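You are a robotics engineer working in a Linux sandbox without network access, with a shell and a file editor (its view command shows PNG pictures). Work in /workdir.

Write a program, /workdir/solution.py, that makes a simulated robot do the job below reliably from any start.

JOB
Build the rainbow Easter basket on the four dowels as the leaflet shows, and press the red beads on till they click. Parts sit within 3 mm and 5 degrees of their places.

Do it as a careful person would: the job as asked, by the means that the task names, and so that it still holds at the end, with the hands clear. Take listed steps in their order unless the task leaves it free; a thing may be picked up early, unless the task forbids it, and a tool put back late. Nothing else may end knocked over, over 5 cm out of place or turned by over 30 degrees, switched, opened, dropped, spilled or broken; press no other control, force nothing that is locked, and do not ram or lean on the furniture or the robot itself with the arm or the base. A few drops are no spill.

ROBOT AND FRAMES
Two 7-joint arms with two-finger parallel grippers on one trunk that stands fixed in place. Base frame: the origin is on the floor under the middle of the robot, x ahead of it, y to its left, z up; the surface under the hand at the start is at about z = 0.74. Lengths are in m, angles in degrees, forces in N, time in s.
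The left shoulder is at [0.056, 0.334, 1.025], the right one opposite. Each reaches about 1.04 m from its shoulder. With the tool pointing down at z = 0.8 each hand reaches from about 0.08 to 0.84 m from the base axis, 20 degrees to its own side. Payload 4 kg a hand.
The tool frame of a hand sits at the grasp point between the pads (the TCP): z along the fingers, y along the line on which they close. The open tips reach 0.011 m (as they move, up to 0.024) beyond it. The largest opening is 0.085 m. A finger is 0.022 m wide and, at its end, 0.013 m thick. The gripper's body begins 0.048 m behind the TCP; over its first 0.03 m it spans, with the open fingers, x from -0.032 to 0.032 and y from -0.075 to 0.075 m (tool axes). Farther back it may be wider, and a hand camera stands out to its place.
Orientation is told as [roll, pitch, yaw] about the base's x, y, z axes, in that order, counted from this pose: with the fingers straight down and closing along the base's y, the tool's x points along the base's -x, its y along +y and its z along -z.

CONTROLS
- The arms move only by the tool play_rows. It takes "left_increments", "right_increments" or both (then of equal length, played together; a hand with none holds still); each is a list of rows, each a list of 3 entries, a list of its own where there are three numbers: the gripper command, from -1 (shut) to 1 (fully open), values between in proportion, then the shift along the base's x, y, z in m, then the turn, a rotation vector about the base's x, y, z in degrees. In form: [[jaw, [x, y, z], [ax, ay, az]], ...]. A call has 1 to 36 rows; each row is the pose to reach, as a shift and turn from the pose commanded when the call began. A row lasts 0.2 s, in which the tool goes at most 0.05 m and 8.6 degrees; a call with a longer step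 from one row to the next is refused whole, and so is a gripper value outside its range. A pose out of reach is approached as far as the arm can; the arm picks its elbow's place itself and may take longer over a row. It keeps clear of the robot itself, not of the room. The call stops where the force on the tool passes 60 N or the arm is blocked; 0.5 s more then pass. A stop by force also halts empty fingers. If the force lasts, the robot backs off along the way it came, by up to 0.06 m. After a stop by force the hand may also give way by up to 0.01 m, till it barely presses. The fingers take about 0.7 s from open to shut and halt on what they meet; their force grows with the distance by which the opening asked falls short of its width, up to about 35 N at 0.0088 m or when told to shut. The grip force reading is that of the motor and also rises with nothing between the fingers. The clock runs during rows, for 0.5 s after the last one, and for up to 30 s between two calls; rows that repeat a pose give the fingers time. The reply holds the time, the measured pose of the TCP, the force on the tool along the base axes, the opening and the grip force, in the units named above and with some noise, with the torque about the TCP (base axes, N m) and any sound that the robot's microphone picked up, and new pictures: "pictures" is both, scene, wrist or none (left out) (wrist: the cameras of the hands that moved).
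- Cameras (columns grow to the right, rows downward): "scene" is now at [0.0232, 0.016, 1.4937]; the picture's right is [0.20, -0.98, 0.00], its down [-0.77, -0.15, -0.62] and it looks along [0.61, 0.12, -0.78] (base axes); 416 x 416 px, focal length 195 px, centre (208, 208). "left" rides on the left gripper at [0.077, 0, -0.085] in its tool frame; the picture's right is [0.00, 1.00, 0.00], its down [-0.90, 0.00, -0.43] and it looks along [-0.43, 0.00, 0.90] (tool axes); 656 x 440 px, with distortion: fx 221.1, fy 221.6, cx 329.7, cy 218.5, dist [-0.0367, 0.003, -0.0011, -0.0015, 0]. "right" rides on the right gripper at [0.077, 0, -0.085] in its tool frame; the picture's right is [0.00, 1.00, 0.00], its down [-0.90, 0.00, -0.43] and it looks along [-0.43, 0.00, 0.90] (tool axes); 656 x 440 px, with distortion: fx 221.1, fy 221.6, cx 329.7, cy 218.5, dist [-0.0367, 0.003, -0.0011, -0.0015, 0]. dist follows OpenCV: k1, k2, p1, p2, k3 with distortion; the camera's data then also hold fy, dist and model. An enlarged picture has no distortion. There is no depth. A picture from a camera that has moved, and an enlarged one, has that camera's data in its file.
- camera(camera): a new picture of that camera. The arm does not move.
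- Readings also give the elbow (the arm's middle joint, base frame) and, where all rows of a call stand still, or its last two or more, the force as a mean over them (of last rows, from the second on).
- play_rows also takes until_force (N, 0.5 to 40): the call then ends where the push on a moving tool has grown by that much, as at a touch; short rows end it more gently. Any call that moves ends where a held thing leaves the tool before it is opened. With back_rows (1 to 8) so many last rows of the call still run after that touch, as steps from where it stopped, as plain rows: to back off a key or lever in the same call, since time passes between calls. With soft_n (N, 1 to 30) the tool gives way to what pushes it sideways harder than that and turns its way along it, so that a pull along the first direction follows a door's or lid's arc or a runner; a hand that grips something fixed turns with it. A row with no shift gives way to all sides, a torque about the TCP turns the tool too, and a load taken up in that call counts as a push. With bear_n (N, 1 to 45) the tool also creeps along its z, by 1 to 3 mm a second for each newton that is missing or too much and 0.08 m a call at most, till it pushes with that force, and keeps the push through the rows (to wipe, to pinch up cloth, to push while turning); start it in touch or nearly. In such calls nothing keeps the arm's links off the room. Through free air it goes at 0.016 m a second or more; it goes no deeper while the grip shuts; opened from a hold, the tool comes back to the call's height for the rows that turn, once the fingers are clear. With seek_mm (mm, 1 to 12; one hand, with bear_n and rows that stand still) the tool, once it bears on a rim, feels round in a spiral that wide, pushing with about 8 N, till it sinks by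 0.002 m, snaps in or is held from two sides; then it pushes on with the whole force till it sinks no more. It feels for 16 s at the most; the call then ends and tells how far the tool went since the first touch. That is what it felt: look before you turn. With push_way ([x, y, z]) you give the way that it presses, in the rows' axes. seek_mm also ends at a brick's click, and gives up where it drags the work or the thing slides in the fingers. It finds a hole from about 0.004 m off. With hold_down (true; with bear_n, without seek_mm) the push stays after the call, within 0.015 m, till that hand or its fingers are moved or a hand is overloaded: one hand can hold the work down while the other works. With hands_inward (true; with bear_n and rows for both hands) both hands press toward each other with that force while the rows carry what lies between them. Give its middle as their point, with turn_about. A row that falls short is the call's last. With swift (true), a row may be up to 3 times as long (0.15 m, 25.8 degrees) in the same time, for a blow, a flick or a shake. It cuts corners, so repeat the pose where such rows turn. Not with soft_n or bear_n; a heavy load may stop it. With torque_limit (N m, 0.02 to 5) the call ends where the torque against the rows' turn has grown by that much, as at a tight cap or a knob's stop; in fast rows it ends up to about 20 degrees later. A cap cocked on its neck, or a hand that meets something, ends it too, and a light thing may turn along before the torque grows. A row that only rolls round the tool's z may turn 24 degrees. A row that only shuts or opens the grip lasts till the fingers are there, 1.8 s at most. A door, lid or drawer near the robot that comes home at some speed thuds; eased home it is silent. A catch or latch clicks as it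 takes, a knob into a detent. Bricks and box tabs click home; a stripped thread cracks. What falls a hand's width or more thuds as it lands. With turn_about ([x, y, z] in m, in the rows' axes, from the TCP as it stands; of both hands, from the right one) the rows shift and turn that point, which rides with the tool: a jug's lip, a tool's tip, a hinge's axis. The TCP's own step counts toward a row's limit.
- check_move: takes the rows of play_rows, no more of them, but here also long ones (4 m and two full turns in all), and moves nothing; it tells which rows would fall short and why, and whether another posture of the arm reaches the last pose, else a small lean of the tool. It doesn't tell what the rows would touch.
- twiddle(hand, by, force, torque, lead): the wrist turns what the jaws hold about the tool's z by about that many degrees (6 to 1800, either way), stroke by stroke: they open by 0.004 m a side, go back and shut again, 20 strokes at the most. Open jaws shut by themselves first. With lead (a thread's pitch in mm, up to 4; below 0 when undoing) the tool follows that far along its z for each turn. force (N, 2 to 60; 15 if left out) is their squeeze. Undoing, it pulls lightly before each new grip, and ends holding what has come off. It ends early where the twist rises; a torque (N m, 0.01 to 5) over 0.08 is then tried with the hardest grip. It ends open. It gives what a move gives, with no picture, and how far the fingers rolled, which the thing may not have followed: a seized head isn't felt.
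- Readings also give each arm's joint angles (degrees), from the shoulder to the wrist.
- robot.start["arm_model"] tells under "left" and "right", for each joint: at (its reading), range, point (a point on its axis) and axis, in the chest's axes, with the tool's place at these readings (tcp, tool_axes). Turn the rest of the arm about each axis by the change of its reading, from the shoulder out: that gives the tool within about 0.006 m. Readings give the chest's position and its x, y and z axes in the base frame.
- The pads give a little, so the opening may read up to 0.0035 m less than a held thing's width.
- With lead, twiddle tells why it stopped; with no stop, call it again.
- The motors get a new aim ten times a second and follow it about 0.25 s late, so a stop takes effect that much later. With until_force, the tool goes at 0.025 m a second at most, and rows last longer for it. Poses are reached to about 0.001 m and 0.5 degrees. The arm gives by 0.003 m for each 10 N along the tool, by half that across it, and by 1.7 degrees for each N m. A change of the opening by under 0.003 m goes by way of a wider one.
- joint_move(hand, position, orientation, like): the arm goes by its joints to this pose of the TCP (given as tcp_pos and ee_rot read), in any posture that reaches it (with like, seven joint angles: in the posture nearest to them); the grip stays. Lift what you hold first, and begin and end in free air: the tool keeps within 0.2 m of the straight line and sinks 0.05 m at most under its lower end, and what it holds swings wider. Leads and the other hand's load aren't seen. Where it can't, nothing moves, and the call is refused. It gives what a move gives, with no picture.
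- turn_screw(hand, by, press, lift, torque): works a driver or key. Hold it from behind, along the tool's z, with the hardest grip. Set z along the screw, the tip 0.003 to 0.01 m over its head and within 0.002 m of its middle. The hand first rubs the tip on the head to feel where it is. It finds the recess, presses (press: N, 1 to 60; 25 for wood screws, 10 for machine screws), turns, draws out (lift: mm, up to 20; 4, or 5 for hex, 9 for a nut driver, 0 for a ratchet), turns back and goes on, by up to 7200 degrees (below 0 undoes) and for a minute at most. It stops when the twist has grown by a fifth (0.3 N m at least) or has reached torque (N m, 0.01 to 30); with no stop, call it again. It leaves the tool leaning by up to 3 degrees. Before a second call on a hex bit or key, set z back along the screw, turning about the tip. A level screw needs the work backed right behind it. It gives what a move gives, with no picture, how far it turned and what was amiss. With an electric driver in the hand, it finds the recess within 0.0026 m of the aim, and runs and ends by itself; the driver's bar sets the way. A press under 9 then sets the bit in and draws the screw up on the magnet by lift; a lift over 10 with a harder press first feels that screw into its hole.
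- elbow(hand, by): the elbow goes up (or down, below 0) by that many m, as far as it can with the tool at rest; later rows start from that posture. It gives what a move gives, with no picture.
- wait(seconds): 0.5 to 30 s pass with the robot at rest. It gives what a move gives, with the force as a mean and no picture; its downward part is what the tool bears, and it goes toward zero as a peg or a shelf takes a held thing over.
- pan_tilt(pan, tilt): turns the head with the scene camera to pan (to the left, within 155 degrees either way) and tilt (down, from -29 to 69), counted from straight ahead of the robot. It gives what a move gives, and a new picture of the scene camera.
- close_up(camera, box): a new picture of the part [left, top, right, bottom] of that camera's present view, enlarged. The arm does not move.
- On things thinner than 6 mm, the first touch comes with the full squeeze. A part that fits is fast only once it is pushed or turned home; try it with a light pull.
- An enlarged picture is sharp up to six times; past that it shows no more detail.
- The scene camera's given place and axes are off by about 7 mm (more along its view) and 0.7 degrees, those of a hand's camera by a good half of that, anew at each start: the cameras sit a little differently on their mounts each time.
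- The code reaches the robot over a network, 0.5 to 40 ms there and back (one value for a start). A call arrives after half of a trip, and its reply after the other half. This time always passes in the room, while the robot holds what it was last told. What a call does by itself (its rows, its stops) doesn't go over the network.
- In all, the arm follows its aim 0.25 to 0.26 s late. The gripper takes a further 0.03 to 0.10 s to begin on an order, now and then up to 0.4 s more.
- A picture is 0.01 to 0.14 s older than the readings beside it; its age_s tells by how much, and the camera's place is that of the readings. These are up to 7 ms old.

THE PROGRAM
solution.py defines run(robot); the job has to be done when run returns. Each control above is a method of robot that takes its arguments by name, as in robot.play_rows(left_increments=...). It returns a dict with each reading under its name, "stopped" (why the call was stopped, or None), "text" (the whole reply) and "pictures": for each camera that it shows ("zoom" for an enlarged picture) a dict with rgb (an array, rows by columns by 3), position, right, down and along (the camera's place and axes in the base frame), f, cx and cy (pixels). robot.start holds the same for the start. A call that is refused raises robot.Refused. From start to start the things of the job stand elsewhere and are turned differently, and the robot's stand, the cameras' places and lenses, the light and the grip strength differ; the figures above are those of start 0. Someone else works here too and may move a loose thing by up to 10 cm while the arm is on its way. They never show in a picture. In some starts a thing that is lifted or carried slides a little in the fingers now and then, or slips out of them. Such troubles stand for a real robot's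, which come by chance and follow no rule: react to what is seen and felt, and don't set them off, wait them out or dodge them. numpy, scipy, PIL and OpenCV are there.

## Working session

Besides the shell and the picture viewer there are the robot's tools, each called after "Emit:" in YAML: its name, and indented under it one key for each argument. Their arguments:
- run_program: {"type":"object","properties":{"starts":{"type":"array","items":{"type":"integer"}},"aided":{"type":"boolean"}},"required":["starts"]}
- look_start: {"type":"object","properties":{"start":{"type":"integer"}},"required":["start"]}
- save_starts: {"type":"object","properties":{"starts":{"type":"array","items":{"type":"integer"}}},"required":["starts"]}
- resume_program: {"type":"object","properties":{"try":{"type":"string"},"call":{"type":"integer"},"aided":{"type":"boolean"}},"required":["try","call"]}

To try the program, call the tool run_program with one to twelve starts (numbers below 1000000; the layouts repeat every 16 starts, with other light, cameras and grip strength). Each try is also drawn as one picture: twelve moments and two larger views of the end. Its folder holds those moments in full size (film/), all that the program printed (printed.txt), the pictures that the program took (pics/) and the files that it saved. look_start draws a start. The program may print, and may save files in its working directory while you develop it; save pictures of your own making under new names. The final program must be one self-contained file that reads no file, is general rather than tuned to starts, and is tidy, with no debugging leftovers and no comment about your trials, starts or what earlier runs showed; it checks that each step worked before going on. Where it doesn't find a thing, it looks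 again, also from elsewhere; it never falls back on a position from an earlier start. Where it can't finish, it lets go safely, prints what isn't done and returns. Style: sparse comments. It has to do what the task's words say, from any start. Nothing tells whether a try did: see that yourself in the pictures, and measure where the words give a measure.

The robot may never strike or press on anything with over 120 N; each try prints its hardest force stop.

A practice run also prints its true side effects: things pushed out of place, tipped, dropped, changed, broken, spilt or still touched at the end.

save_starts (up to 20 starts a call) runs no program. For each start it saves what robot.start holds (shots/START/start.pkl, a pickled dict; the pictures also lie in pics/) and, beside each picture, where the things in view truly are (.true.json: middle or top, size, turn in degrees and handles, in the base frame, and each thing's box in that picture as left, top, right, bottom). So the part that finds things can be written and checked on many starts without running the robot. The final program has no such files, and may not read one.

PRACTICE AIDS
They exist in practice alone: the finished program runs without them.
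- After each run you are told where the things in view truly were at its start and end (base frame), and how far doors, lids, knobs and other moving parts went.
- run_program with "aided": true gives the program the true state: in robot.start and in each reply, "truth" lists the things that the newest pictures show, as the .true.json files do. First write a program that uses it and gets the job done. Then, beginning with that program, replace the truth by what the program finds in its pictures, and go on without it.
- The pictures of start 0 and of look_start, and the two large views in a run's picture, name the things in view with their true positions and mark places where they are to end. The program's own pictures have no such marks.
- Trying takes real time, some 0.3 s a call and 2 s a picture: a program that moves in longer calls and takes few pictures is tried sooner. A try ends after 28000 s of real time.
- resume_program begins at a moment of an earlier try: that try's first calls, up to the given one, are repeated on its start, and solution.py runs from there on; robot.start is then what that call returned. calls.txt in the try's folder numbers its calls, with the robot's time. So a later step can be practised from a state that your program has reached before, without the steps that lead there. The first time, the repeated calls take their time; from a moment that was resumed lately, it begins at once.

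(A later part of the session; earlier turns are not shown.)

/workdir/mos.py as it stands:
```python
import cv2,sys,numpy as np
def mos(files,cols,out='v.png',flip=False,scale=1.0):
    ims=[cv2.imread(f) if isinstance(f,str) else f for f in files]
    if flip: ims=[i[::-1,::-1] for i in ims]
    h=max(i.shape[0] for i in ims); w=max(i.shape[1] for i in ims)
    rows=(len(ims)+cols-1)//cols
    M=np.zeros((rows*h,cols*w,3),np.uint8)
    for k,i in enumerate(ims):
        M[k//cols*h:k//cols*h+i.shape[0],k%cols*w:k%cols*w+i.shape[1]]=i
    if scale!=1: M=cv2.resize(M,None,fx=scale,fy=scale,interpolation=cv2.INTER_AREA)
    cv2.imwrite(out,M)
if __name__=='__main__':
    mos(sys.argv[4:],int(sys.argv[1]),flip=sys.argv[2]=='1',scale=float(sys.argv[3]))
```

```bash
cd /workdir; cat src/d_arm.py; cat dev/lib.py dev/show.py dev/collect.py; cat lay.txt | head -150
```

```text
# ---------------------------------------------------------------- arms

class Arm:
    WRIST = 0.31
    NEAREST, FARTHEST, ACROSS = 0.262, 0.722, 80

    def __init__(self, robot, side):
        self.robot, self.side = robot, side
        self.sign = 1 if side == "left" else -1
        self.shoulder = np.array([0.056, 0.334 * self.sign, 1.025])
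        self.mount = np.eye(4)
        self.held = self.hold = None
        self.read(robot.start)
        self.aim, self.opening = self.T.copy(), OPEN
        self.first = View(robot.start["pictures"][side], self)

    def read(self, reply):
        def value(name):
            return np.array(reply[f"{self.side}_{name}"], float)
        axes = Rotation.from_euler("xyz", value("ee_rot"), degrees=True).as_matrix() @ DOWNWARD
        self.T = pose(value("tcp_pos"), axes)
        self.force, self.width = value("wrist_force"), float(value("gripper_width"))
        self.joints, self.text = value("joint angles"), reply["text"]
        if self.held:
            self.held.T = self.T @ self.hold

    @property
    def position(self):
        return self.T[:3, 3]

    def points(self, T):
        """The corners of the hand and of what it holds, with the tool at T."""
        points = [corners(b) for b in hand_boxes(self.opening)]
        if self.held:
            points += [place(self.hold, corners(b)) for b in self.held.boxes]
        return place(T, np.vstack(points))

    def polar(self, position):
        d = position[:2] - self.shoulder[:2]
        return np.hypot(*d), np.degrees(np.arctan2(d[1], d[0]))

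    def easy_yaw(self, position):
        """The tool yaw that leaves the last joint in the middle of its range."""
        return self.polar(position)[1] + 180 * self.sign

    def twist(self, T):
        return wrap(yaw_and_lean(T[:3, :3])[0] - self.easy_yaw(self.wrist(T)))

    def wrist(self, T):
        return T[:3, 3] - self.WRIST * T[:3, 2]

    def stretch(self, T):
        return np.linalg.norm(self.wrist(T) - self.shoulder)

    def strain(self, T):
        """0 for an easy pose, rising toward the arm's limits, and infinite beyond them."""
        stretch, across = self.stretch(T), -self.sign * self.polar(self.wrist(T))[1]
        if not self.NEAREST <= stretch <= self.FARTHEST or across > self.ACROSS or abs(self.twist(T)) > 130:
            return np.inf
        return (abs(self.twist(T)) / 130) ** 2 + max(stretch - 0.66, 0.3 - stretch, 0) * 15 + max(across - 50, 0) / 8

    def leaned(self, T, about=None):
        """T, leaned about a point by as little as brings the wrist within reach."""
        about = T[:3, 3] if about is None else about
        axis = unit(np.cross(UP, self.wrist(T) - self.shoulder))
        way = 1 if self.stretch(T) < self.NEAREST + 0.1 else -1
        for angle in range(40):
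            leaned = turned_about(T, about, way * angle * axis)
            if self.NEAREST + 0.01 <= self.stretch(leaned) <= self.FARTHEST - 0.005:
                break
        return leaned

    def rows(self, poses):
        jaw = float(np.clip(2 * self.opening / OPEN - 1, -1, 1))
        return [[jaw, (T[:3, 3] - self.aim[:3, 3]).tolist(), turn_of(T[:3, :3] @ self.aim[:3, :3].T).tolist()]
                for T in poses]

    def play(self, poses, **options):
        """Moves through the poses; False if the arm was stopped on the way."""
        while poses:
            count = 1
            while count < min(len(poses), 36):
                if np.linalg.norm(turn_of(poses[count][:3, :3] @ self.aim[:3, :3].T)) > 165:
                    break
                count += 1
            batch, poses = poses[:count], poses[count:]
            reply = self.robot.play_rows(**{f"{self.side}_increments": self.rows(batch)}, **options)
            self.read(reply)
            strayed = np.linalg.norm(self.position - batch[-1][:3, 3]) > 0.006
            self.aim = self.T.copy() if reply["stopped"] or strayed else batch[-1].copy()
            if self.held and self.width < 0.005:
                lost, self.held = self.held, None
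                raise Dropped(lost)
            if reply["stopped"]:
                return False
        return True

    def line(self, goal, step=0.04, start=None):
        start = self.aim if start is None else start
        shift = goal[:3, 3] - start[:3, 3]
        swing = turn_of(goal[:3, :3] @ start[:3, :3].T)
        count = int(np.ceil(max(np.linalg.norm(shift) / step, np.linalg.norm(swing) / 8, 1)))
        return [pose(start[:3, 3] + u * shift, turn(u * swing) @ start[:3, :3])
                for u in np.arange(1, count + 1) / count]

    def arc(self, start, goal, dodge, step):
        """A way round the shoulder that turns the wrist through the middle of its range."""
        now = -self.sign * self.joints[6]
        ends = []
        for T, twist in ((start, now + wrap(self.twist(start) - now)), (goal, self.twist(goal))):
            radius, bearing = self.polar(self.wrist(T))
            ends.append(np.r_[radius, bearing, T[2, 3], bearing + 180 * self.sign + twist, yaw_and_lean(T[:3, :3])[1]])
        count = int(max(abs(ends[1][3] - ends[0][3]) / 8, np.linalg.norm(goal[:3, 3] - start[:3, 3]) / step)) + 1
        way = [start]
        for radius, bearing, z, yaw, *lean in np.linspace(ends[0], ends[1], count + 1)[1:-1]:
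            axes = tool_axes(yaw, lean)
            x, y, _ = self.shoulder + turn(bearing * UP) @ [radius, 0, 0] + self.WRIST * axes[:, 2]
            way += self.line(dodge(pose((x, y, z), axes)), 0.048, way[-1])
        return way[1:] + self.line(goal, 0.048, way[-1])

    def way_to(self, goal, height, dodge, step):
        """Up to the height, across, and down to the goal."""
        def raised(T):
            return self.leaned(shifted(T, (height - T[2, 3]) * UP)) if T[2, 3] < height - 0.003 else T
        start, over = raised(self.aim), raised(goal)
        return ([] if start is self.aim else self.line(start, step), self.arc(start, over, dodge, step),
                [] if over is goal else self.line(goal, step, over))

    def nudge(self, goal, gain=1.0, step=0.04, **options):
        """A short straight move that corrects what the readings show to be off."""
        error = goal[:3, 3] - self.position
        swing = turn_of(goal[:3, :3] @ self.T[:3, :3].T)
        target = pose(self.aim[:3, 3] + error * [gain, gain, 1], turn(gain * swing) @ self.aim[:3, :3])
        return self.play(self.line(target, step), **options)

    def settle(self, goal, points, within):
        """Corrects the pose till these points of the tool frame stand over their places."""
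        for gain in (1, 0.8, 0.8, 0.6, 0.6, 0.6):
            error = place(self.T, points) - place(goal, points)
            if np.linalg.norm(error[:, :2], axis=1).max() < within and np.abs(error[:, 2]).max() < 0.002:
                return
            self.nudge(goal, gain)

    def back(self, by):
        self.play(self.line(shifted(self.aim, by)))

    def grip(self, opening):
        self.opening = opening
        self.play([self.aim])

    def rest(self):
        self.read(self.robot.wait(seconds=0.5))

    def look(self, points=None, margin=14):
        """A picture, enlarged round the points if any are given."""
        if points is None:
            return View(self.robot.camera(camera=self.side)["pictures"][self.side], self)
        uv = self.first.project(place(self.first.tool @ inverse(self.T), points))
        low = np.clip(uv.min(0) - margin, 0, self.first.size - 60)
        high = np.clip(uv.max(0) + margin, low + 60, self.first.size)
        reply = self.robot.close_up(camera=self.side, box=[*map(int, low), *map(int, high)])
        return View(reply["pictures"]["zoom"], self)
import sys,glob,pickle,time,types; sys.path.insert(0,'/workdir')
from mos import mos
exec(''.join(open(f).read() for f in sorted(glob.glob('/workdir/src/*.py'))))
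np.set_printoptions(suppress=True,linewidth=200,precision=3)
class Fake:
    def __init__(s,side): s.side=side; s.mount=np.eye(4)
def views_of(L,arms=None):
    arms=arms or {s:Fake(s) for s in('left','right')}
    V=[]
    for e in L:
        a=arms[e['side']]; a.T=e['T']; a.width=e['width']; v=View(e['pic'],a); v.e=e; V.append(v)
    return V,arms
def draw(v,parts,hidden=(),k=1,reach=.0012):
    im=cv2.resize(np.clip(v.picture['rgb'],0,255).astype(np.uint8)[...,::-1],None,fx=k,fy=k,interpolation=cv2.INTER_CUBIC)
    fr=v.free(hidden)
    cs,_=cv2.findContours(cv2.resize(fr,None,fx=k,fy=k,interpolation=0),cv2.RETR_LIST,cv2.CHAIN_APPROX_NONE); cv2.drawContours(im,cs,-1,(255,255,0),1)
    for p in parts:
        for m in marks_of(p,p.T,v,fr,reach):
            for u,d in zip(m['uv'],misses(m,p.T)): cv2.circle(im,tuple(np.round((u+.5)*k-.5).astype(int)),1,(0,255,0) if abs(d)<.0005 else (0,0,255),-1)
        for c,piece in p.outlines:
            h=cv2.convexHull(np.round(((v.project(place(p.T,piece))+.5)*k-.5)*16).clip(-1e6,1e6).astype(np.int32)); cv2.polylines(im,[h],True,(255,0,0),1,cv2.LINE_AA,4) if k>1 else None
    return im
import sys; sys.path.insert(0,'/workdir')
import pickle,numpy as np,cv2
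from mos import mos
f,tag=sys.argv[1],sys.argv[2]
L=pickle.load(open(f,'rb'))
ims=[]
for i,e in enumerate(L):
    if e['tag'] in tag.split(','):
        im=e['pic']['rgb'][...,::-1].copy(); cv2.putText(im,str(i),(5,30),0,1,(0,255,255),2); ims.append(im)
mos(ims,int(sys.argv[3]),scale=float(sys.argv[4]))
print(len(ims))

import pickle,time
LOG=[]
def proj(p,P):
    R=np.array([p['right'],p['down'],p['along']]); c=(P-np.array(p['position']))@R.T
    return np.stack([p['f']*c[...,0]/c[...,2]+p['cx'],p['f']*c[...,1]/c[...,2]+p['cy']],-1)
def run(robot):
    arms={s:Arm(robot,s) for s in ('left','right')}
    truth=robot.start['truth']
    def pic(a,tag,pts=None,**kw):
        if pts is None: r=robot.camera(camera=a.side)
        else:
            c=place(inverse(a.T),pts); p=dict(position=[.077,0,-.084],right=[0,1,0],down=[-.903,0,-.43],along=[-.43,0,.903],f=221,cx=329,cy=218)
            uv=proj(p,c); lo=np.clip(uv.min(0)-20,0,[616,400]); hi=np.clip(uv.max(0)+20,lo+40,[656,440])
            r=robot.close_up(camera=a.side,box=[*map(int,lo),*map(int,hi)])
        p=dict(list(r['pictures'].values())[0]); LOG.append(dict(pic=p,tag=tag,side=a.side,T=a.T.copy(),width=a.width,truth=r.get('truth'),**kw))
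    def goto(a,T,h=0.9):
        ok=a.travel(T,h)
        if not ok: print('FAIL',a.side,np.round(T[:3,3],3),a.position,a.joints,a.text.split('head pan')[1])
    def view(a,P,off,yaw,lean=(0,0,0)):
        R=tool_axes(yaw,lean); goto(a,a.leaned(pose(P-R@off,R),P))
    def park(a):
        p=a.shoulder+turn(a.sign*45*UP)@[0.42,0,0.0]; goto(a,pose(p,tool_axes(a.easy_yaw(p)-a.sign*90)),1.0)
    B=np.array([t for t in truth if 'base' in t['name']][0]['centre']); B[2]=0.7675
    park(arms['right'])
    for a in arms.values():
        t0=time.time()
        e=a.easy_yaw(B)
        for tw,off,lean in ((-100,(.03,.06,.15),(0,0)),(-50,(.04,-.07,.17),(22,0)),(0,(.03,0,.15),(0,-22)),(50,(.04,.07,.17),(-22,0)),(100,(.03,-.06,.15),(0,0))):
            view(a,B,np.array(off),e+a.sign*tw,turn((e-180*a.sign)*UP)@[*lean,0]); pic(a,'cal')
        for dx in (0.22,0.0):
            P=B+[dx,a.sign*.25,-.02]; view(a,P,np.array([.04,0,.24]),180); pic(a,'survey')
        mine=[t for t in truth if 'base' not in t['name'] and min(arms.values(),key=lambda b:abs(b.polar(np.array(t['centre']))[0]-.45)) is a]
        odd=[t for t in mine if t['foot_top_z'][0]<.745 or 'hoop' in t['name']]
        rest=[t for t in mine if t not in odd]
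        for t in odd+rest[-3:]:
            P=np.array(t['centre']); e=a.easy_yaw(P); yaw=e+wrap(t['yaw']-e,180)
            h=0.17 if 'hoop' in t['name'] else 0.125
            pts=place(level(P,t['yaw']),np.array(list(itertools.product(*[(-s/2-.01,s/2+.01) for s in t['size']]))))
            for dy in (.07,-.02):
                view(a,P,np.array([.05,dy,h]),yaw); pic(a,'look',pts,thing=t)
        park(a); print(a.side,time.time()-t0)
    pickle.dump(LOG,open('log.pkl','wb'))
start 0 [0.4739, 0.3349, 1.0969] [0.4522, -0.0832, 1.0735] [0.0, -0.1, 0.0] [0.0, 0.0, 0.0] [11.4, 51.3] [0.0, -0.0, 1.0247]
    basket hoop [0.712, 0.114, 0.792] [0.14, 0.128, 0.089] -69.0 0 [0.748, 0.837] {}
    basket slat [0.466, 0.321, 0.752] [0.14, 0.018, 0.009] 58.0 0 [0.748, 0.757] {}
    basket slat [0.467, 0.527, 0.752] [0.14, 0.018, 0.009] -147.0 0 [0.748, 0.757] {}
    basket slat [0.509, -0.284, 0.752] [0.14, 0.018, 0.009] -3.0 0 [0.748, 0.757] {}
    basket slat [0.542, -0.034, 0.752] [0.14, 0.018, 0.009] -59.0 0 [0.748, 0.757] {}
    basket slat [0.555, 0.326, 0.752] [0.14, 0.018, 0.009] -88.0 0 [0.748, 0.757] {}
    basket slat [0.611, -0.074, 0.752] [0.14, 0.018, 0.009] -92.0 0 [0.748, 0.757] {}
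    basket slat [0.638, 0.519, 0.752] [0.14, 0.018, 0.009] 19.0 0 [0.748, 0.757] {}
    basket slat [0.65, 0.401, 0.752] [0.14, 0.018, 0.009] -97.0 0 [0.748, 0.757] {}
    basket slat [0.657, 0.242, 0.752] [0.14, 0.018, 0.009] -171.0 0 [0.748, 0.757] {}
    basket slat [0.664, -0.252, 0.752] [0.14, 0.018, 0.009] 53.0 0 [0.748, 0.757] {}
    basket slat [0.665, -0.073, 0.752] [0.14, 0.018, 0.009] -90.0 0 [0.748, 0.757] {}
    basket slat [0.719, -0.073, 0.752] [0.14, 0.018, 0.009] -88.0 0 [0.748, 0.757] {}
    dowel base [0.505, 0.126, 0.794] [0.15, 0.15, 0.091] -90.0 0 [0.748, 0.839] {}
    wooden bead [0.605, 0.335, 0.757] [0.021, 0.021, 0.018] -150.0 0 [0.748, 0.766] {}
    wooden bead [0.692, 0.433, 0.757] [0.021, 0.021, 0.018] 69.0 0 [0.748, 0.766] {}
start 1 [0.4807, 0.2533, 1.0427] [0.4446, -0.1175, 1.0503] [0.0, 0.0, 0.1] [0.0, 0.0, 0.0] [10.5, 56.6] [0.0, 0.0002, 1.0247]
    basket hoop [0.625, 0.075, 0.792] [0.14, 0.128, 0.089] -90.0 0 [0.748, 0.837] {}
    basket slat [0.348, -0.085, 0.749] [0.14, 0.018, 0.009] 88.0 90 [0.74, 0.758] {}
    basket slat [0.404, 0.251, 0.752] [0.14, 0.018, 0.009] -81.0 0 [0.748, 0.757] {}
    basket slat [0.407, 0.465, 0.752] [0.14, 0.018, 0.009] -125.0 0 [0.748, 0.757] {}
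    basket slat [0.433, -0.195, 0.752] [0.14, 0.018, 0.009] 10.0 0 [0.748, 0.757] {}
    basket slat [0.449, 0.275, 0.752] [0.14, 0.018, 0.009] -90.0 0 [0.748, 0.757] {}
    basket slat [0.488, 0.254, 0.752] [0.14, 0.018, 0.009] 89.0 0 [0.748, 0.757] {}
    basket slat [0.542, -0.325, 0.752] [0.14, 0.018, 0.009] -6.0 0 [0.748, 0.757] {}
    basket slat [0.557, -0.125, 0.752] [0.14, 0.018, 0.009] -92.0 0 [0.748, 0.757] {}
    basket slat [0.557, 0.275, 0.752] [0.14, 0.018, 0.009] -92.0 0 [0.748, 0.757] {}
    basket slat [0.666, 0.299, 0.752] [0.14, 0.018, 0.009] -84.0 0 [0.748, 0.757] {}
    basket slat [0.692, -0.097, 0.752] [0.14, 0.018, 0.009] 77.0 0 [0.748, 0.757] {}
    basket slat [0.735, 0.069, 0.744] [0.14, 0.018, 0.009] 94.0 0 [0.74, 0.749] {}
    dowel base [0.452, 0.075, 0.794] [0.15, 0.15, 0.091] -90.0 0 [0.748, 0.839] {}
    wooden bead [0.546, 0.476, 0.757] [0.021, 0.021, 0.018] 89.0 0 [0.748, 0.766] {}
    wooden bead [0.716, 0.207, 0.749] [0.021, 0.021, 0.018] -16.0 0 [0.74, 0.758] {}
start 2 [0.4531, 0.3005, 1.0279] [0.4284, -0.1673, 1.0697] [0.0, -0.1, 0.1] [0.0, 0.0, 0.0] [6.0, 60.7] [0.0001, -0.0001, 1.0247]
    basket hoop [0.483, 0.038, 0.792] [0.14, 0.128, 0.089] -4.0 0 [0.748, 0.837] {}
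    basket slat [0.195, 0.306, 0.744] [0.14, 0.018, 0.009] 92.0 0 [0.74, 0.749] {}
    basket slat [0.245, -0.125, 0.752] [0.14, 0.018, 0.009] -92.0 0 [0.748, 0.757] {}
    basket slat [0.286, 0.395, 0.752] [0.14, 0.018, 0.009] -128.0 0 [0.748, 0.757] {}
    basket slat [0.299, -0.125, 0.752] [0.14, 0.018, 0.009] -90.0 0 [0.748, 0.757] {}
    basket slat [0.366, -0.223, 0.752] [0.14, 0.018, 0.009] 74.0 0 [0.748, 0.757] {}
    basket slat [0.407, 0.308, 0.752] [0.14, 0.018, 0.009] -78.0 0 [0.748, 0.757] {}
    basket slat [0.408, 0.449, 0.752] [0.14, 0.018, 0.009] -135.0 0 [0.748, 0.757] {}
    basket slat [0.422, -0.263, 0.752] [0.14, 0.018, 0.009] -91.0 0 [0.748, 0.757] {}
    basket slat [0.498, 0.334, 0.752] [0.14, 0.018, 0.009] 84.0 0 [0.748, 0.757] {}
    basket slat [0.564, -0.212, 0.751] [0.14, 0.018, 0.009] 34.0 6 [0.74, 0.762] {}
    basket slat [0.564, 0.298, 0.744] [0.14, 0.018, 0.009] -89.0 0 [0.74, 0.749] {}
    basket slat [0.581, -0.005, 0.744] [0.14, 0.018, 0.009] -88.0 0 [0.74, 0.749] {}
    dowel base [0.302, 0.075, 0.794] [0.15, 0.15, 0.091] -90.0 0 [0.748, 0.839] {}
    wooden bead [0.304, 0.297, 0.757] [0.021, 0.021, 0.018] -49.0 0 [0.748, 0.766] {}
    wooden bead [0.441, 0.17, 0.757] [0.021, 0.021, 0.018] 171.0 0 [0.748, 0.766] {}
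start 3 [0.4609, 0.2868, 1.0934] [0.4358, -0.1465, 1.0958] [0.1, 0.0, 0.0] [0.0, 0.0, 0.0] [9.5, 59.2] [0.0001, -0.0001, 1.0247]
    basket hoop [0.57, 0.048, 0.792] [0.14, 0.128, 0.089] -177.0 0 [0.748, 0.837] {}
    basket slat [0.292, -0.232, 0.752] [0.14, 0.018, 0.009] 79.0 0 [0.748, 0.757] {}
    basket slat [0.294, 0.226, 0.752] [0.14, 0.018, 0.009] 91.0 0 [0.748, 0.757] {}
    basket slat [0.36, 0.432, 0.752] [0.14, 0.018, 0.009] 138.0 0 [0.748, 0.757] {}
    basket slat [0.362, -0.138, 0.752] [0.14, 0.018, 0.009] -90.0 0 [0.748, 0.757] {}
    basket slat [0.364, 0.262, 0.752] [0.14, 0.018, 0.009] -90.0 0 [0.748, 0.757] {}
    basket slat [0.409, -0.324, 0.752] [0.14, 0.018, 0.009] 4.0 0 [0.748, 0.757] {}
    basket slat [0.416, -0.139, 0.752] [0.14, 0.018, 0.009] -88.0 0 [0.748, 0.757] {}
    basket slat [0.426, 0.277, 0.752] [0.14, 0.018, 0.009] 94.0 0 [0.748, 0.757] {}
    basket slat [0.47, -0.139, 0.752] [0.14, 0.018, 0.009] -92.0 0 [0.748, 0.757] {}
    basket slat [0.526, 0.261, 0.752] [0.14, 0.018, 0.009] -90.0 0 [0.748, 0.757] {}
    basket slat [0.596, -0.173, 0.752] [0.14, 0.018, 0.009] -74.0 0 [0.748, 0.757] {}
    basket slat [0.596, 0.271, 0.752] [0.14, 0.018, 0.009] -112.0 0 [0.748, 0.757] {}
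    dowel base [0.348, 0.039, 0.794] [0.15, 0.15, 0.091] -164.0 0 [0.748, 0.839] {}
    wooden bead [0.243, 0.398, 0.749] [0.021, 0.021, 0.018] 67.0 0 [0.74, 0.758] {}
    wooden bead [0.499, 0.41, 0.757] [0.021, 0.021, 0.018] -4.0 0 [0.748, 0.766] {}
start 4 [0.528, 0.3185, 1.0327] [0.5055, -0.1999, 1.013] [0.0, 0.0, 0.0] [0.0, 0.0, 0.0] [4.5, 51.1] [-0.0001, 0.0001, 1.0247]
    basket hoop [0.624, 0.103, 0.792] [0.14, 0.128, 0.089] 105.0 0 [0.748, 0.837] {}
    basket slat [0.398, 0.313, 0.752] [0.14, 0.018, 0.009] -95.0 0 [0.748, 0.757] {}
    basket slat [0.409, 0.415, 0.752] [0.14, 0.018, 0.009] -8.0 0 [0.748, 0.757] {}
    basket slat [0.419, -0.114, 0.752] [0.14, 0.018, 0.009] -92.0 0 [0.748, 0.757] {}
    basket slat [0.434, -0.351, 0.751] [0.14, 0.018, 0.009] -16.0 14 [0.74, 0.762] {}
    basket slat [0.557, -0.125, 0.752] [0.14, 0.018, 0.009] -92.0 0 [0.748, 0.757] {}
    basket slat [0.57, -0.296, 0.752] [0.14, 0.018, 0.009] -76.0 0 [0.748, 0.757] {}
    basket slat [0.598, 0.466, 0.752] [0.14, 0.018, 0.009] -15.0 0 [0.748, 0.757] {}
    basket slat [0.606, 0.407, 0.752] [0.14, 0.018, 0.009] -174.0 0 [0.748, 0.757] {}
    basket slat [0.611, 0.275, 0.752] [0.14, 0.018, 0.009] -90.0 0 [0.748, 0.757] {}
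    basket slat [0.667, 0.295, 0.752] [0.14, 0.018, 0.009] 73.0 0 [0.748, 0.757] {}
    basket slat [0.693, -0.21, 0.752] [0.14, 0.018, 0.009] 112.0 0 [0.748, 0.757] {}
    basket slat [0.698, -0.068, 0.752] [0.14, 0.018, 0.009] 140.0 0 [0.748, 0.757] {}
    dowel base [0.425, 0.062, 0.794] [0.15, 0.15, 0.091] 82.0 0 [0.748, 0.839] {}
    wooden bead [0.457, 0.471, 0.757] [0.021, 0.021, 0.018] 180.0 0 [0.748, 0.766] {}
    wooden bead [0.47, 0.197, 0.757] [0.021, 0.021, 0.018] -25.0 0 [0.748, 0.766] {}
start 5 [0.4975, 0.2188, 1.0322] [0.4486, -0.0995, 1.0627] [0.0, 0.0, 0.0] [0.0, 0.0, 0.0] [9.5, 62.1] [0.0001, 0.0, 1.0249]
    basket hoop [0.575, 0.125, 0.792] [0.14, 0.128, 0.089] -90.0 0 [0.748, 0.837] {}
    basket slat [0.335, -0.276, 0.752] [0.14, 0.018, 0.009] -72.0 0 [0.748, 0.757] {}
    basket slat [0.345, -0.075, 0.752] [0.14, 0.018, 0.009] -92.0 0 [0.748, 0.757] {}
    basket slat [0.399, -0.075, 0.752] [0.14, 0.018, 0.009] -90.0 0 [0.748, 0.757] {}
    basket slat [0.399, 0.325, 0.752] [0.14, 0.018, 0.009] -90.0 0 [0.748, 0.757] {}
    basket slat [0.449, 0.543, 0.752] [0.14, 0.018, 0.009] 89.0 0 [0.748, 0.757] {}
    basket slat [0.469, 0.284, 0.752] [0.14, 0.018, 0.009] 76.0 0 [0.748, 0.757] {}
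    basket slat [0.489, -0.281, 0.752] [0.14, 0.018, 0.009] -1.0 0 [0.748, 0.757] {}
    basket slat [0.501, -0.035, 0.752] [0.14, 0.018, 0.009] -107.0 0 [0.748, 0.757] {}
    basket slat [0.561, -0.075, 0.752] [0.14, 0.018, 0.009] -90.0 0 [0.748, 0.757] {}
    basket slat [0.561, 0.325, 0.752] [0.14, 0.018, 0.009] -90.0 0 [0.748, 0.757] {}
    basket slat [0.562, 0.471, 0.752] [0.14, 0.018, 0.009] 139.0 0 [0.748, 0.757] {}
    basket slat [0.691, 0.246, 0.744] [0.14, 0.018, 0.009] -73.0 0 [0.74, 0.749] {}
    dowel base [0.402, 0.125, 0.794] [0.15, 0.15, 0.091] -90.0 0 [0.748, 0.839] {}
    wooden bead [0.294, 0.384, 0.749] [0.021, 0.021, 0.018] -102.0 0 [0.74, 0.758] {}
    wooden bead [0.421, 0.432, 0.757] [0.021, 0.021, 0.018] -166.0 0 [0.748, 0.766] {}
start 6 [0.497, 0.4829, 1.0453] [0.4533, -0.0773, 1.0841] [0.0, 0.0, 0.0] [0.0, 0.0, 0.0] [14.6, 55.4] [-0.0002, -0.0001, 1.0248]
    basket hoop [0.625, 0.175, 0.792] [0.14, 0.128, 0.089] -90.0 0 [0.748, 0.837] {}
    basket slat [0.353, -0.154, 0.75] [0.14, 0.018, 0.009] 85.0 22 [0.74, 0.76] {}
    basket slat [0.395, 0.375, 0.752] [0.14, 0.018, 0.009] -92.0 0 [0.748, 0.757] {}
    basket slat [0.411, 0.542, 0.752] [0.14, 0.018, 0.009] -176.0 0 [0.748, 0.757] {}
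    basket slat [0.449, 0.375, 0.752] [0.14, 0.018, 0.009] -90.0 0 [0.748, 0.757] {}
    basket slat [0.471, -0.027, 0.752] [0.14, 0.018, 0.009] -84.0 0 [0.748, 0.757] {}
    basket slat [0.536, -0.213, 0.752] [0.14, 0.018, 0.009] -156.0 0 [0.748, 0.757] {}
    basket slat [0.611, -0.025, 0.752] [0.14, 0.018, 0.009] -90.0 0 [0.748, 0.757] {}
    basket slat [0.637, 0.52, 0.752] [0.14, 0.018, 0.009] 8.0 0 [0.748, 0.757] {}
    basket slat [0.662, -0.048, 0.752] [0.14, 0.018, 0.009] -92.0 0 [0.748, 0.757] {}
    basket slat [0.676, 0.325, 0.752] [0.14, 0.018, 0.009] -114.0 0 [0.748, 0.757] {}
    basket slat [0.707, 0.46, 0.752] [0.14, 0.018, 0.009] -178.0 6 [0.74, 0.764] {}
    basket slat [0.744, 0.086, 0.744] [0.14, 0.018, 0.009] -78.0 0 [0.74, 0.749] {}
    dowel base [0.417, 0.206, 0.794] [0.15, 0.15, 0.091] -173.0 0 [0.748, 0.839] {}
    wooden bead [0.441, 0.478, 0.757] [0.021, 0.021, 0.018] -140.0 0 [0.748, 0.766] {}
    wooden bead [0.564, 0.435, 0.757] [0.021, 0.021, 0.018] -41.0 0 [0.748, 0.766] {}
start 7 [0.4603, 0.4661, 1.0838] [0.3761, 0.0014, 1.0631] [0.0, 0.0, 0.0] [0.0, 0.0, 0.0] [15.5, 57.2] [-0.0, -0.0, 1.0247]
    basket hoop [0.575, 0.175, 0.792] [0.14, 0.128, 0.089] -90.0 0 [0.748, 0.837] {}
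    basket slat [0.322, 0.433, 0.752] [0.14, 0.018, 0.009] 65.0 0 [0.748, 0.757] {}
    basket slat [0.367, -0.195, 0.752] [0.14, 0.018, 0.009] -150.0 0 [0.748, 0.757] {}
    basket slat [0.399, 0.375, 0.752] [0.14, 0.018, 0.009] -90.0 0 [0.748, 0.757] {}
    basket slat [0.45, 0.025, 0.752] [0.14, 0.018, 0.009] 81.0 0 [0.748, 0.757] {}
    basket slat [0.453, 0.375, 0.752] [0.14, 0.018, 0.009] -88.0 0 [0.748, 0.757] {}
    basket slat [0.507, -0.025, 0.752] [0.14, 0.018, 0.009] -92.0 0 [0.748, 0.757] {}
    basket slat [0.513, 0.369, 0.752] [0.14, 0.018, 0.009] -114.0 0 [0.748, 0.757] {}
    basket slat [0.545, 0.02, 0.752] [0.14, 0.018, 0.009] -94.0 0 [0.748, 0.757] {}
    basket slat [0.615, -0.114, 0.752] [0.14, 0.018, 0.009] 168.0 0 [0.748, 0.757] {}
    basket slat [0.622, 0.481, 0.752] [0.14, 0.018, 0.009] -7.0 0 [0.748, 0.757] {}
    basket slat [0.677, 0.431, 0.75] [0.14, 0.018, 0.009] -174.0 5 [0.74, 0.761] {}
    basket slat [0.686, 0.264, 0.744] [0.14, 0.018, 0.009] 85.0 0 [0.74, 0.749] {}
    dowel base [0.381, 0.2, 0.794] [0.15, 0.15, 0.091] 80.0 0 [0.748, 0.839] {}
    wooden bead [0.471, 0.593, 0.757] [0.021, 0.021, 0.018] -89.0 0 [0.748, 0.766] {}
    wooden bead [0.523, 0.478, 0.757] [0.021, 0.021, 0.018] 178.0 0 [0.748, 0.766] {}
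start 8 [0.4878, 0.2395, 1.0453] [0.4332, -0.1539, 1.0643] [0.0, 0.0, 0.0] [0.0, 0.0, 0.0] [-0.1, 45.8] [0.0003, 0.0001, 1.0249]
    basket hoop [0.713, 0.048, 0.792] [0.14, 0.128, 0.089] 86.0 0 [0.748, 0.837] {}
    basket slat [0.455, 0.339, 0.752] [0.14, 0.018, 0.009] -92.0 0 [0.748, 0.757] {}
    basket slat [0.503, -0.398, 0.752] [0.14, 0.018, 0.009] -24.0 0 [0.748, 0.757] {}
    basket slat [0.51, 0.215, 0.752] [0.14, 0.018, 0.009] -87.0 0 [0.748, 0.757] {}
    basket slat [0.539, -0.178, 0.752] [0.14, 0.018, 0.009] -168.0 0 [0.748, 0.757] {}
    basket slat [0.549, 0.275, 0.752] [0.14, 0.018, 0.009] 91.0 0 [0.748, 0.757] {}
    basket slat [0.585, 0.416, 0.752] [0.14, 0.018, 0.009] -176.0 0 [0.748, 0.757] {}
    basket slat [0.605, -0.306, 0.752] [0.14, 0.018, 0.009] -169.0 0 [0.748, 0.757] {}
    basket slat [0.64, -0.178, 0.752] [0.14, 0.018, 0.009] -89.0 0 [0.748, 0.757] {}
    basket slat [0.67, 0.351, 0.752] [0.14, 0.018, 0.009] -12.0 0 [0.748, 0.757] {}
    basket slat [0.742, 0.201, 0.752] [0.14, 0.018, 0.009] -42.0 0 [0.748, 0.757] {}
    basket slat [0.758, -0.287, 0.752] [0.14, 0.018, 0.009] -167.0 0 [0.748, 0.757] {}
    basket slat [0.822, -0.225, 0.75] [0.14, 0.018, 0.009] 11.0 4 [0.74, 0.76] {}
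```

```bash
cd /workdir; cat dev/t9.py | head -70; cat dev/t8.py | head -60; ls runs; ls shots/0 shots/0/pics; head -c 1500 shots/0/pics/000_scene.true.json
```

```text
from lib import *
ims=[]
for s in range(0,32):
    d=pickle.load(open(f'/workdir/shots/{s}/start.pkl','rb')); r=types.SimpleNamespace(start=d)
    V=[Arm(r,x).first for x in('left','right')]; t0=time.time()
    P=Plan(V,(.55,.05),(.5,.65),BOARD+.019); B=P.find(Base,'green'); q=[round(fit(b,b.T,[v],b.spread,.012)[1],2) for b in B[:2] for v in V]
    P=Plan(V,(.6,.05),(.45,.65),TABLE); Lf=P.find(Leaflet,'white',.3)
    print(s,[(b.position[:2],round(b.setting,2)) for b in B],q,[(l.position[:2],yaw_of(l.T)) for l in Lf[:1]],round(time.time()-t0,1))
    if s in(0,2,6,13) and Lf:
        l=Lf[0]; l.T=l.T@tilted(0,l.lean); p=d['pictures']['scene']
        from ortho import proj
        im=cv2.resize(p['rgb'][...,::-1],None,fx=2,fy=2); cv2.polylines(im,[cv2.convexHull((proj(p,l.points())*2).astype(np.int32))],True,(0,0,255)); ims.append(im[100:500,200:650])
mos(ims,4,'/workdir/v.png')
from lib import *
M=pickle.load(open('mounts.pkl','rb'))
f='/workdir/runs/009_start22/log.pkl'
V,arms=views_of(pickle.load(open(f,'rb')))
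for a in arms.values(): a.mount,B=M[f,a.side]
ims=[]
for i in(13,14,26,27):
    v=V[i]; ims.append(v.picture['rgb'][...,::-1]); ims.append(np.repeat((likeness(v.rgb,'orange')*255).astype(np.uint8)[...,None],3,2))
    c=np.array(v.e['thing']['centre']); uv=v.project(c+[[0,0,.004],[0,.03,.004],[0,-.03,.004],[.025,0,-.004],[-.025,0,-.004]]); print(sample(v.picture['rgb'],uv)[0].tolist(),sample(v.rgb,uv)[0].round().tolist())
p=Slat('orange',level([.452,.372,.752],-88)); print(measure(p,V[13:15]))
mos(ims,4,'/workdir/v1.png',scale=.6)
# leaflet
ims=[]
for s in (0,6,13):
    d=pickle.load(open(f'/workdir/shots/{s}/start.pkl','rb')); ims.append(cv2.resize(d['pictures']['scene']['rgb'][:208,50:366,::-1],None,fx=2,fy=2,interpolation=cv2.INTER_CUBIC))
mos(ims,3,'/workdir/v.png')
002_start0
003_start0
004_start0
005_start0
006_start0
009_start17
009_start18
009_start20
009_start22
009_start24
009_start26
009_start27
009_start28
009_start29
shots/0:
pics
start.pkl

shots/0/pics:
000_left.json
000_left.png
000_left.true.json
000_right.json
000_right.png
000_right.true.json
000_scene.json
000_scene.png
000_scene.true.json
{"time_s": 0.0, "things": [{"name": "dowel base", "centre": [0.505, 0.126, 0.794], "size": [0.15, 0.15, 0.091], "yaw": -90.0, "tilt": 0, "foot_top_z": [0.748, 0.839], "box": [184, 200, 222, 240]}, {"name": "basket slat", "centre": [0.664, -0.252, 0.752], "size": [0.14, 0.018, 0.009], "yaw": 53.0, "tilt": 0, "foot_top_z": [0.748, 0.757], "box": [274, 201, 300, 220]}, {"name": "basket slat", "centre": [0.555, 0.326, 0.752], "size": [0.14, 0.018, 0.009], "yaw": -88.0, "tilt": 0, "foot_top_z": [0.748, 0.757], "box": [152, 205, 180, 212]}, {"name": "basket slat", "centre": [0.665, -0.073, 0.752], "size": [0.14, 0.018, 0.009], "yaw": -90.0, "tilt": 0, "foot_top_z": [0.748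, 0.757], "box": [235, 200, 264, 208]}, {"name": "basket slat", "centre": [0.657, 0.242, 0.752], "size": [0.14, 0.018, 0.009], "yaw": -171.0, "tilt": 0, "foot_top_z": [0.748, 0.757], "box": [185, 186, 191, 207]}, {"name": "basket slat", "centre": [0.467, 0.527, 0.752], "size": [0.14, 0.018, 0.009], "yaw": -147.0, "tilt": 0, "foot_top_z": [0.748, 0.757], "box": [116, 204, 123, 228]}, {"name": "basket slat", "centre": [0.611, -0.074, 0.752], "size": [0.14, 0.018, 0.009], "yaw": -92.0, "tilt": 0, "foot_top_z": [0.748, 0.757], "box": [234, 208, 264, 217]}, {"name": "basket slat", "centre": [0.638, 0.519, 0.752], "size": [0.14, 0.018, 0.009], "yaw": 19.0, "tilt": 0, "foot_top_z": [0.748, 0.757], "box": [133, 181, 139, 201]}, {"name": "basket slat", "centre": [0.719, -0.073, 0.752], "size": [0.14, 0.018, 0.009], "yaw": -
```

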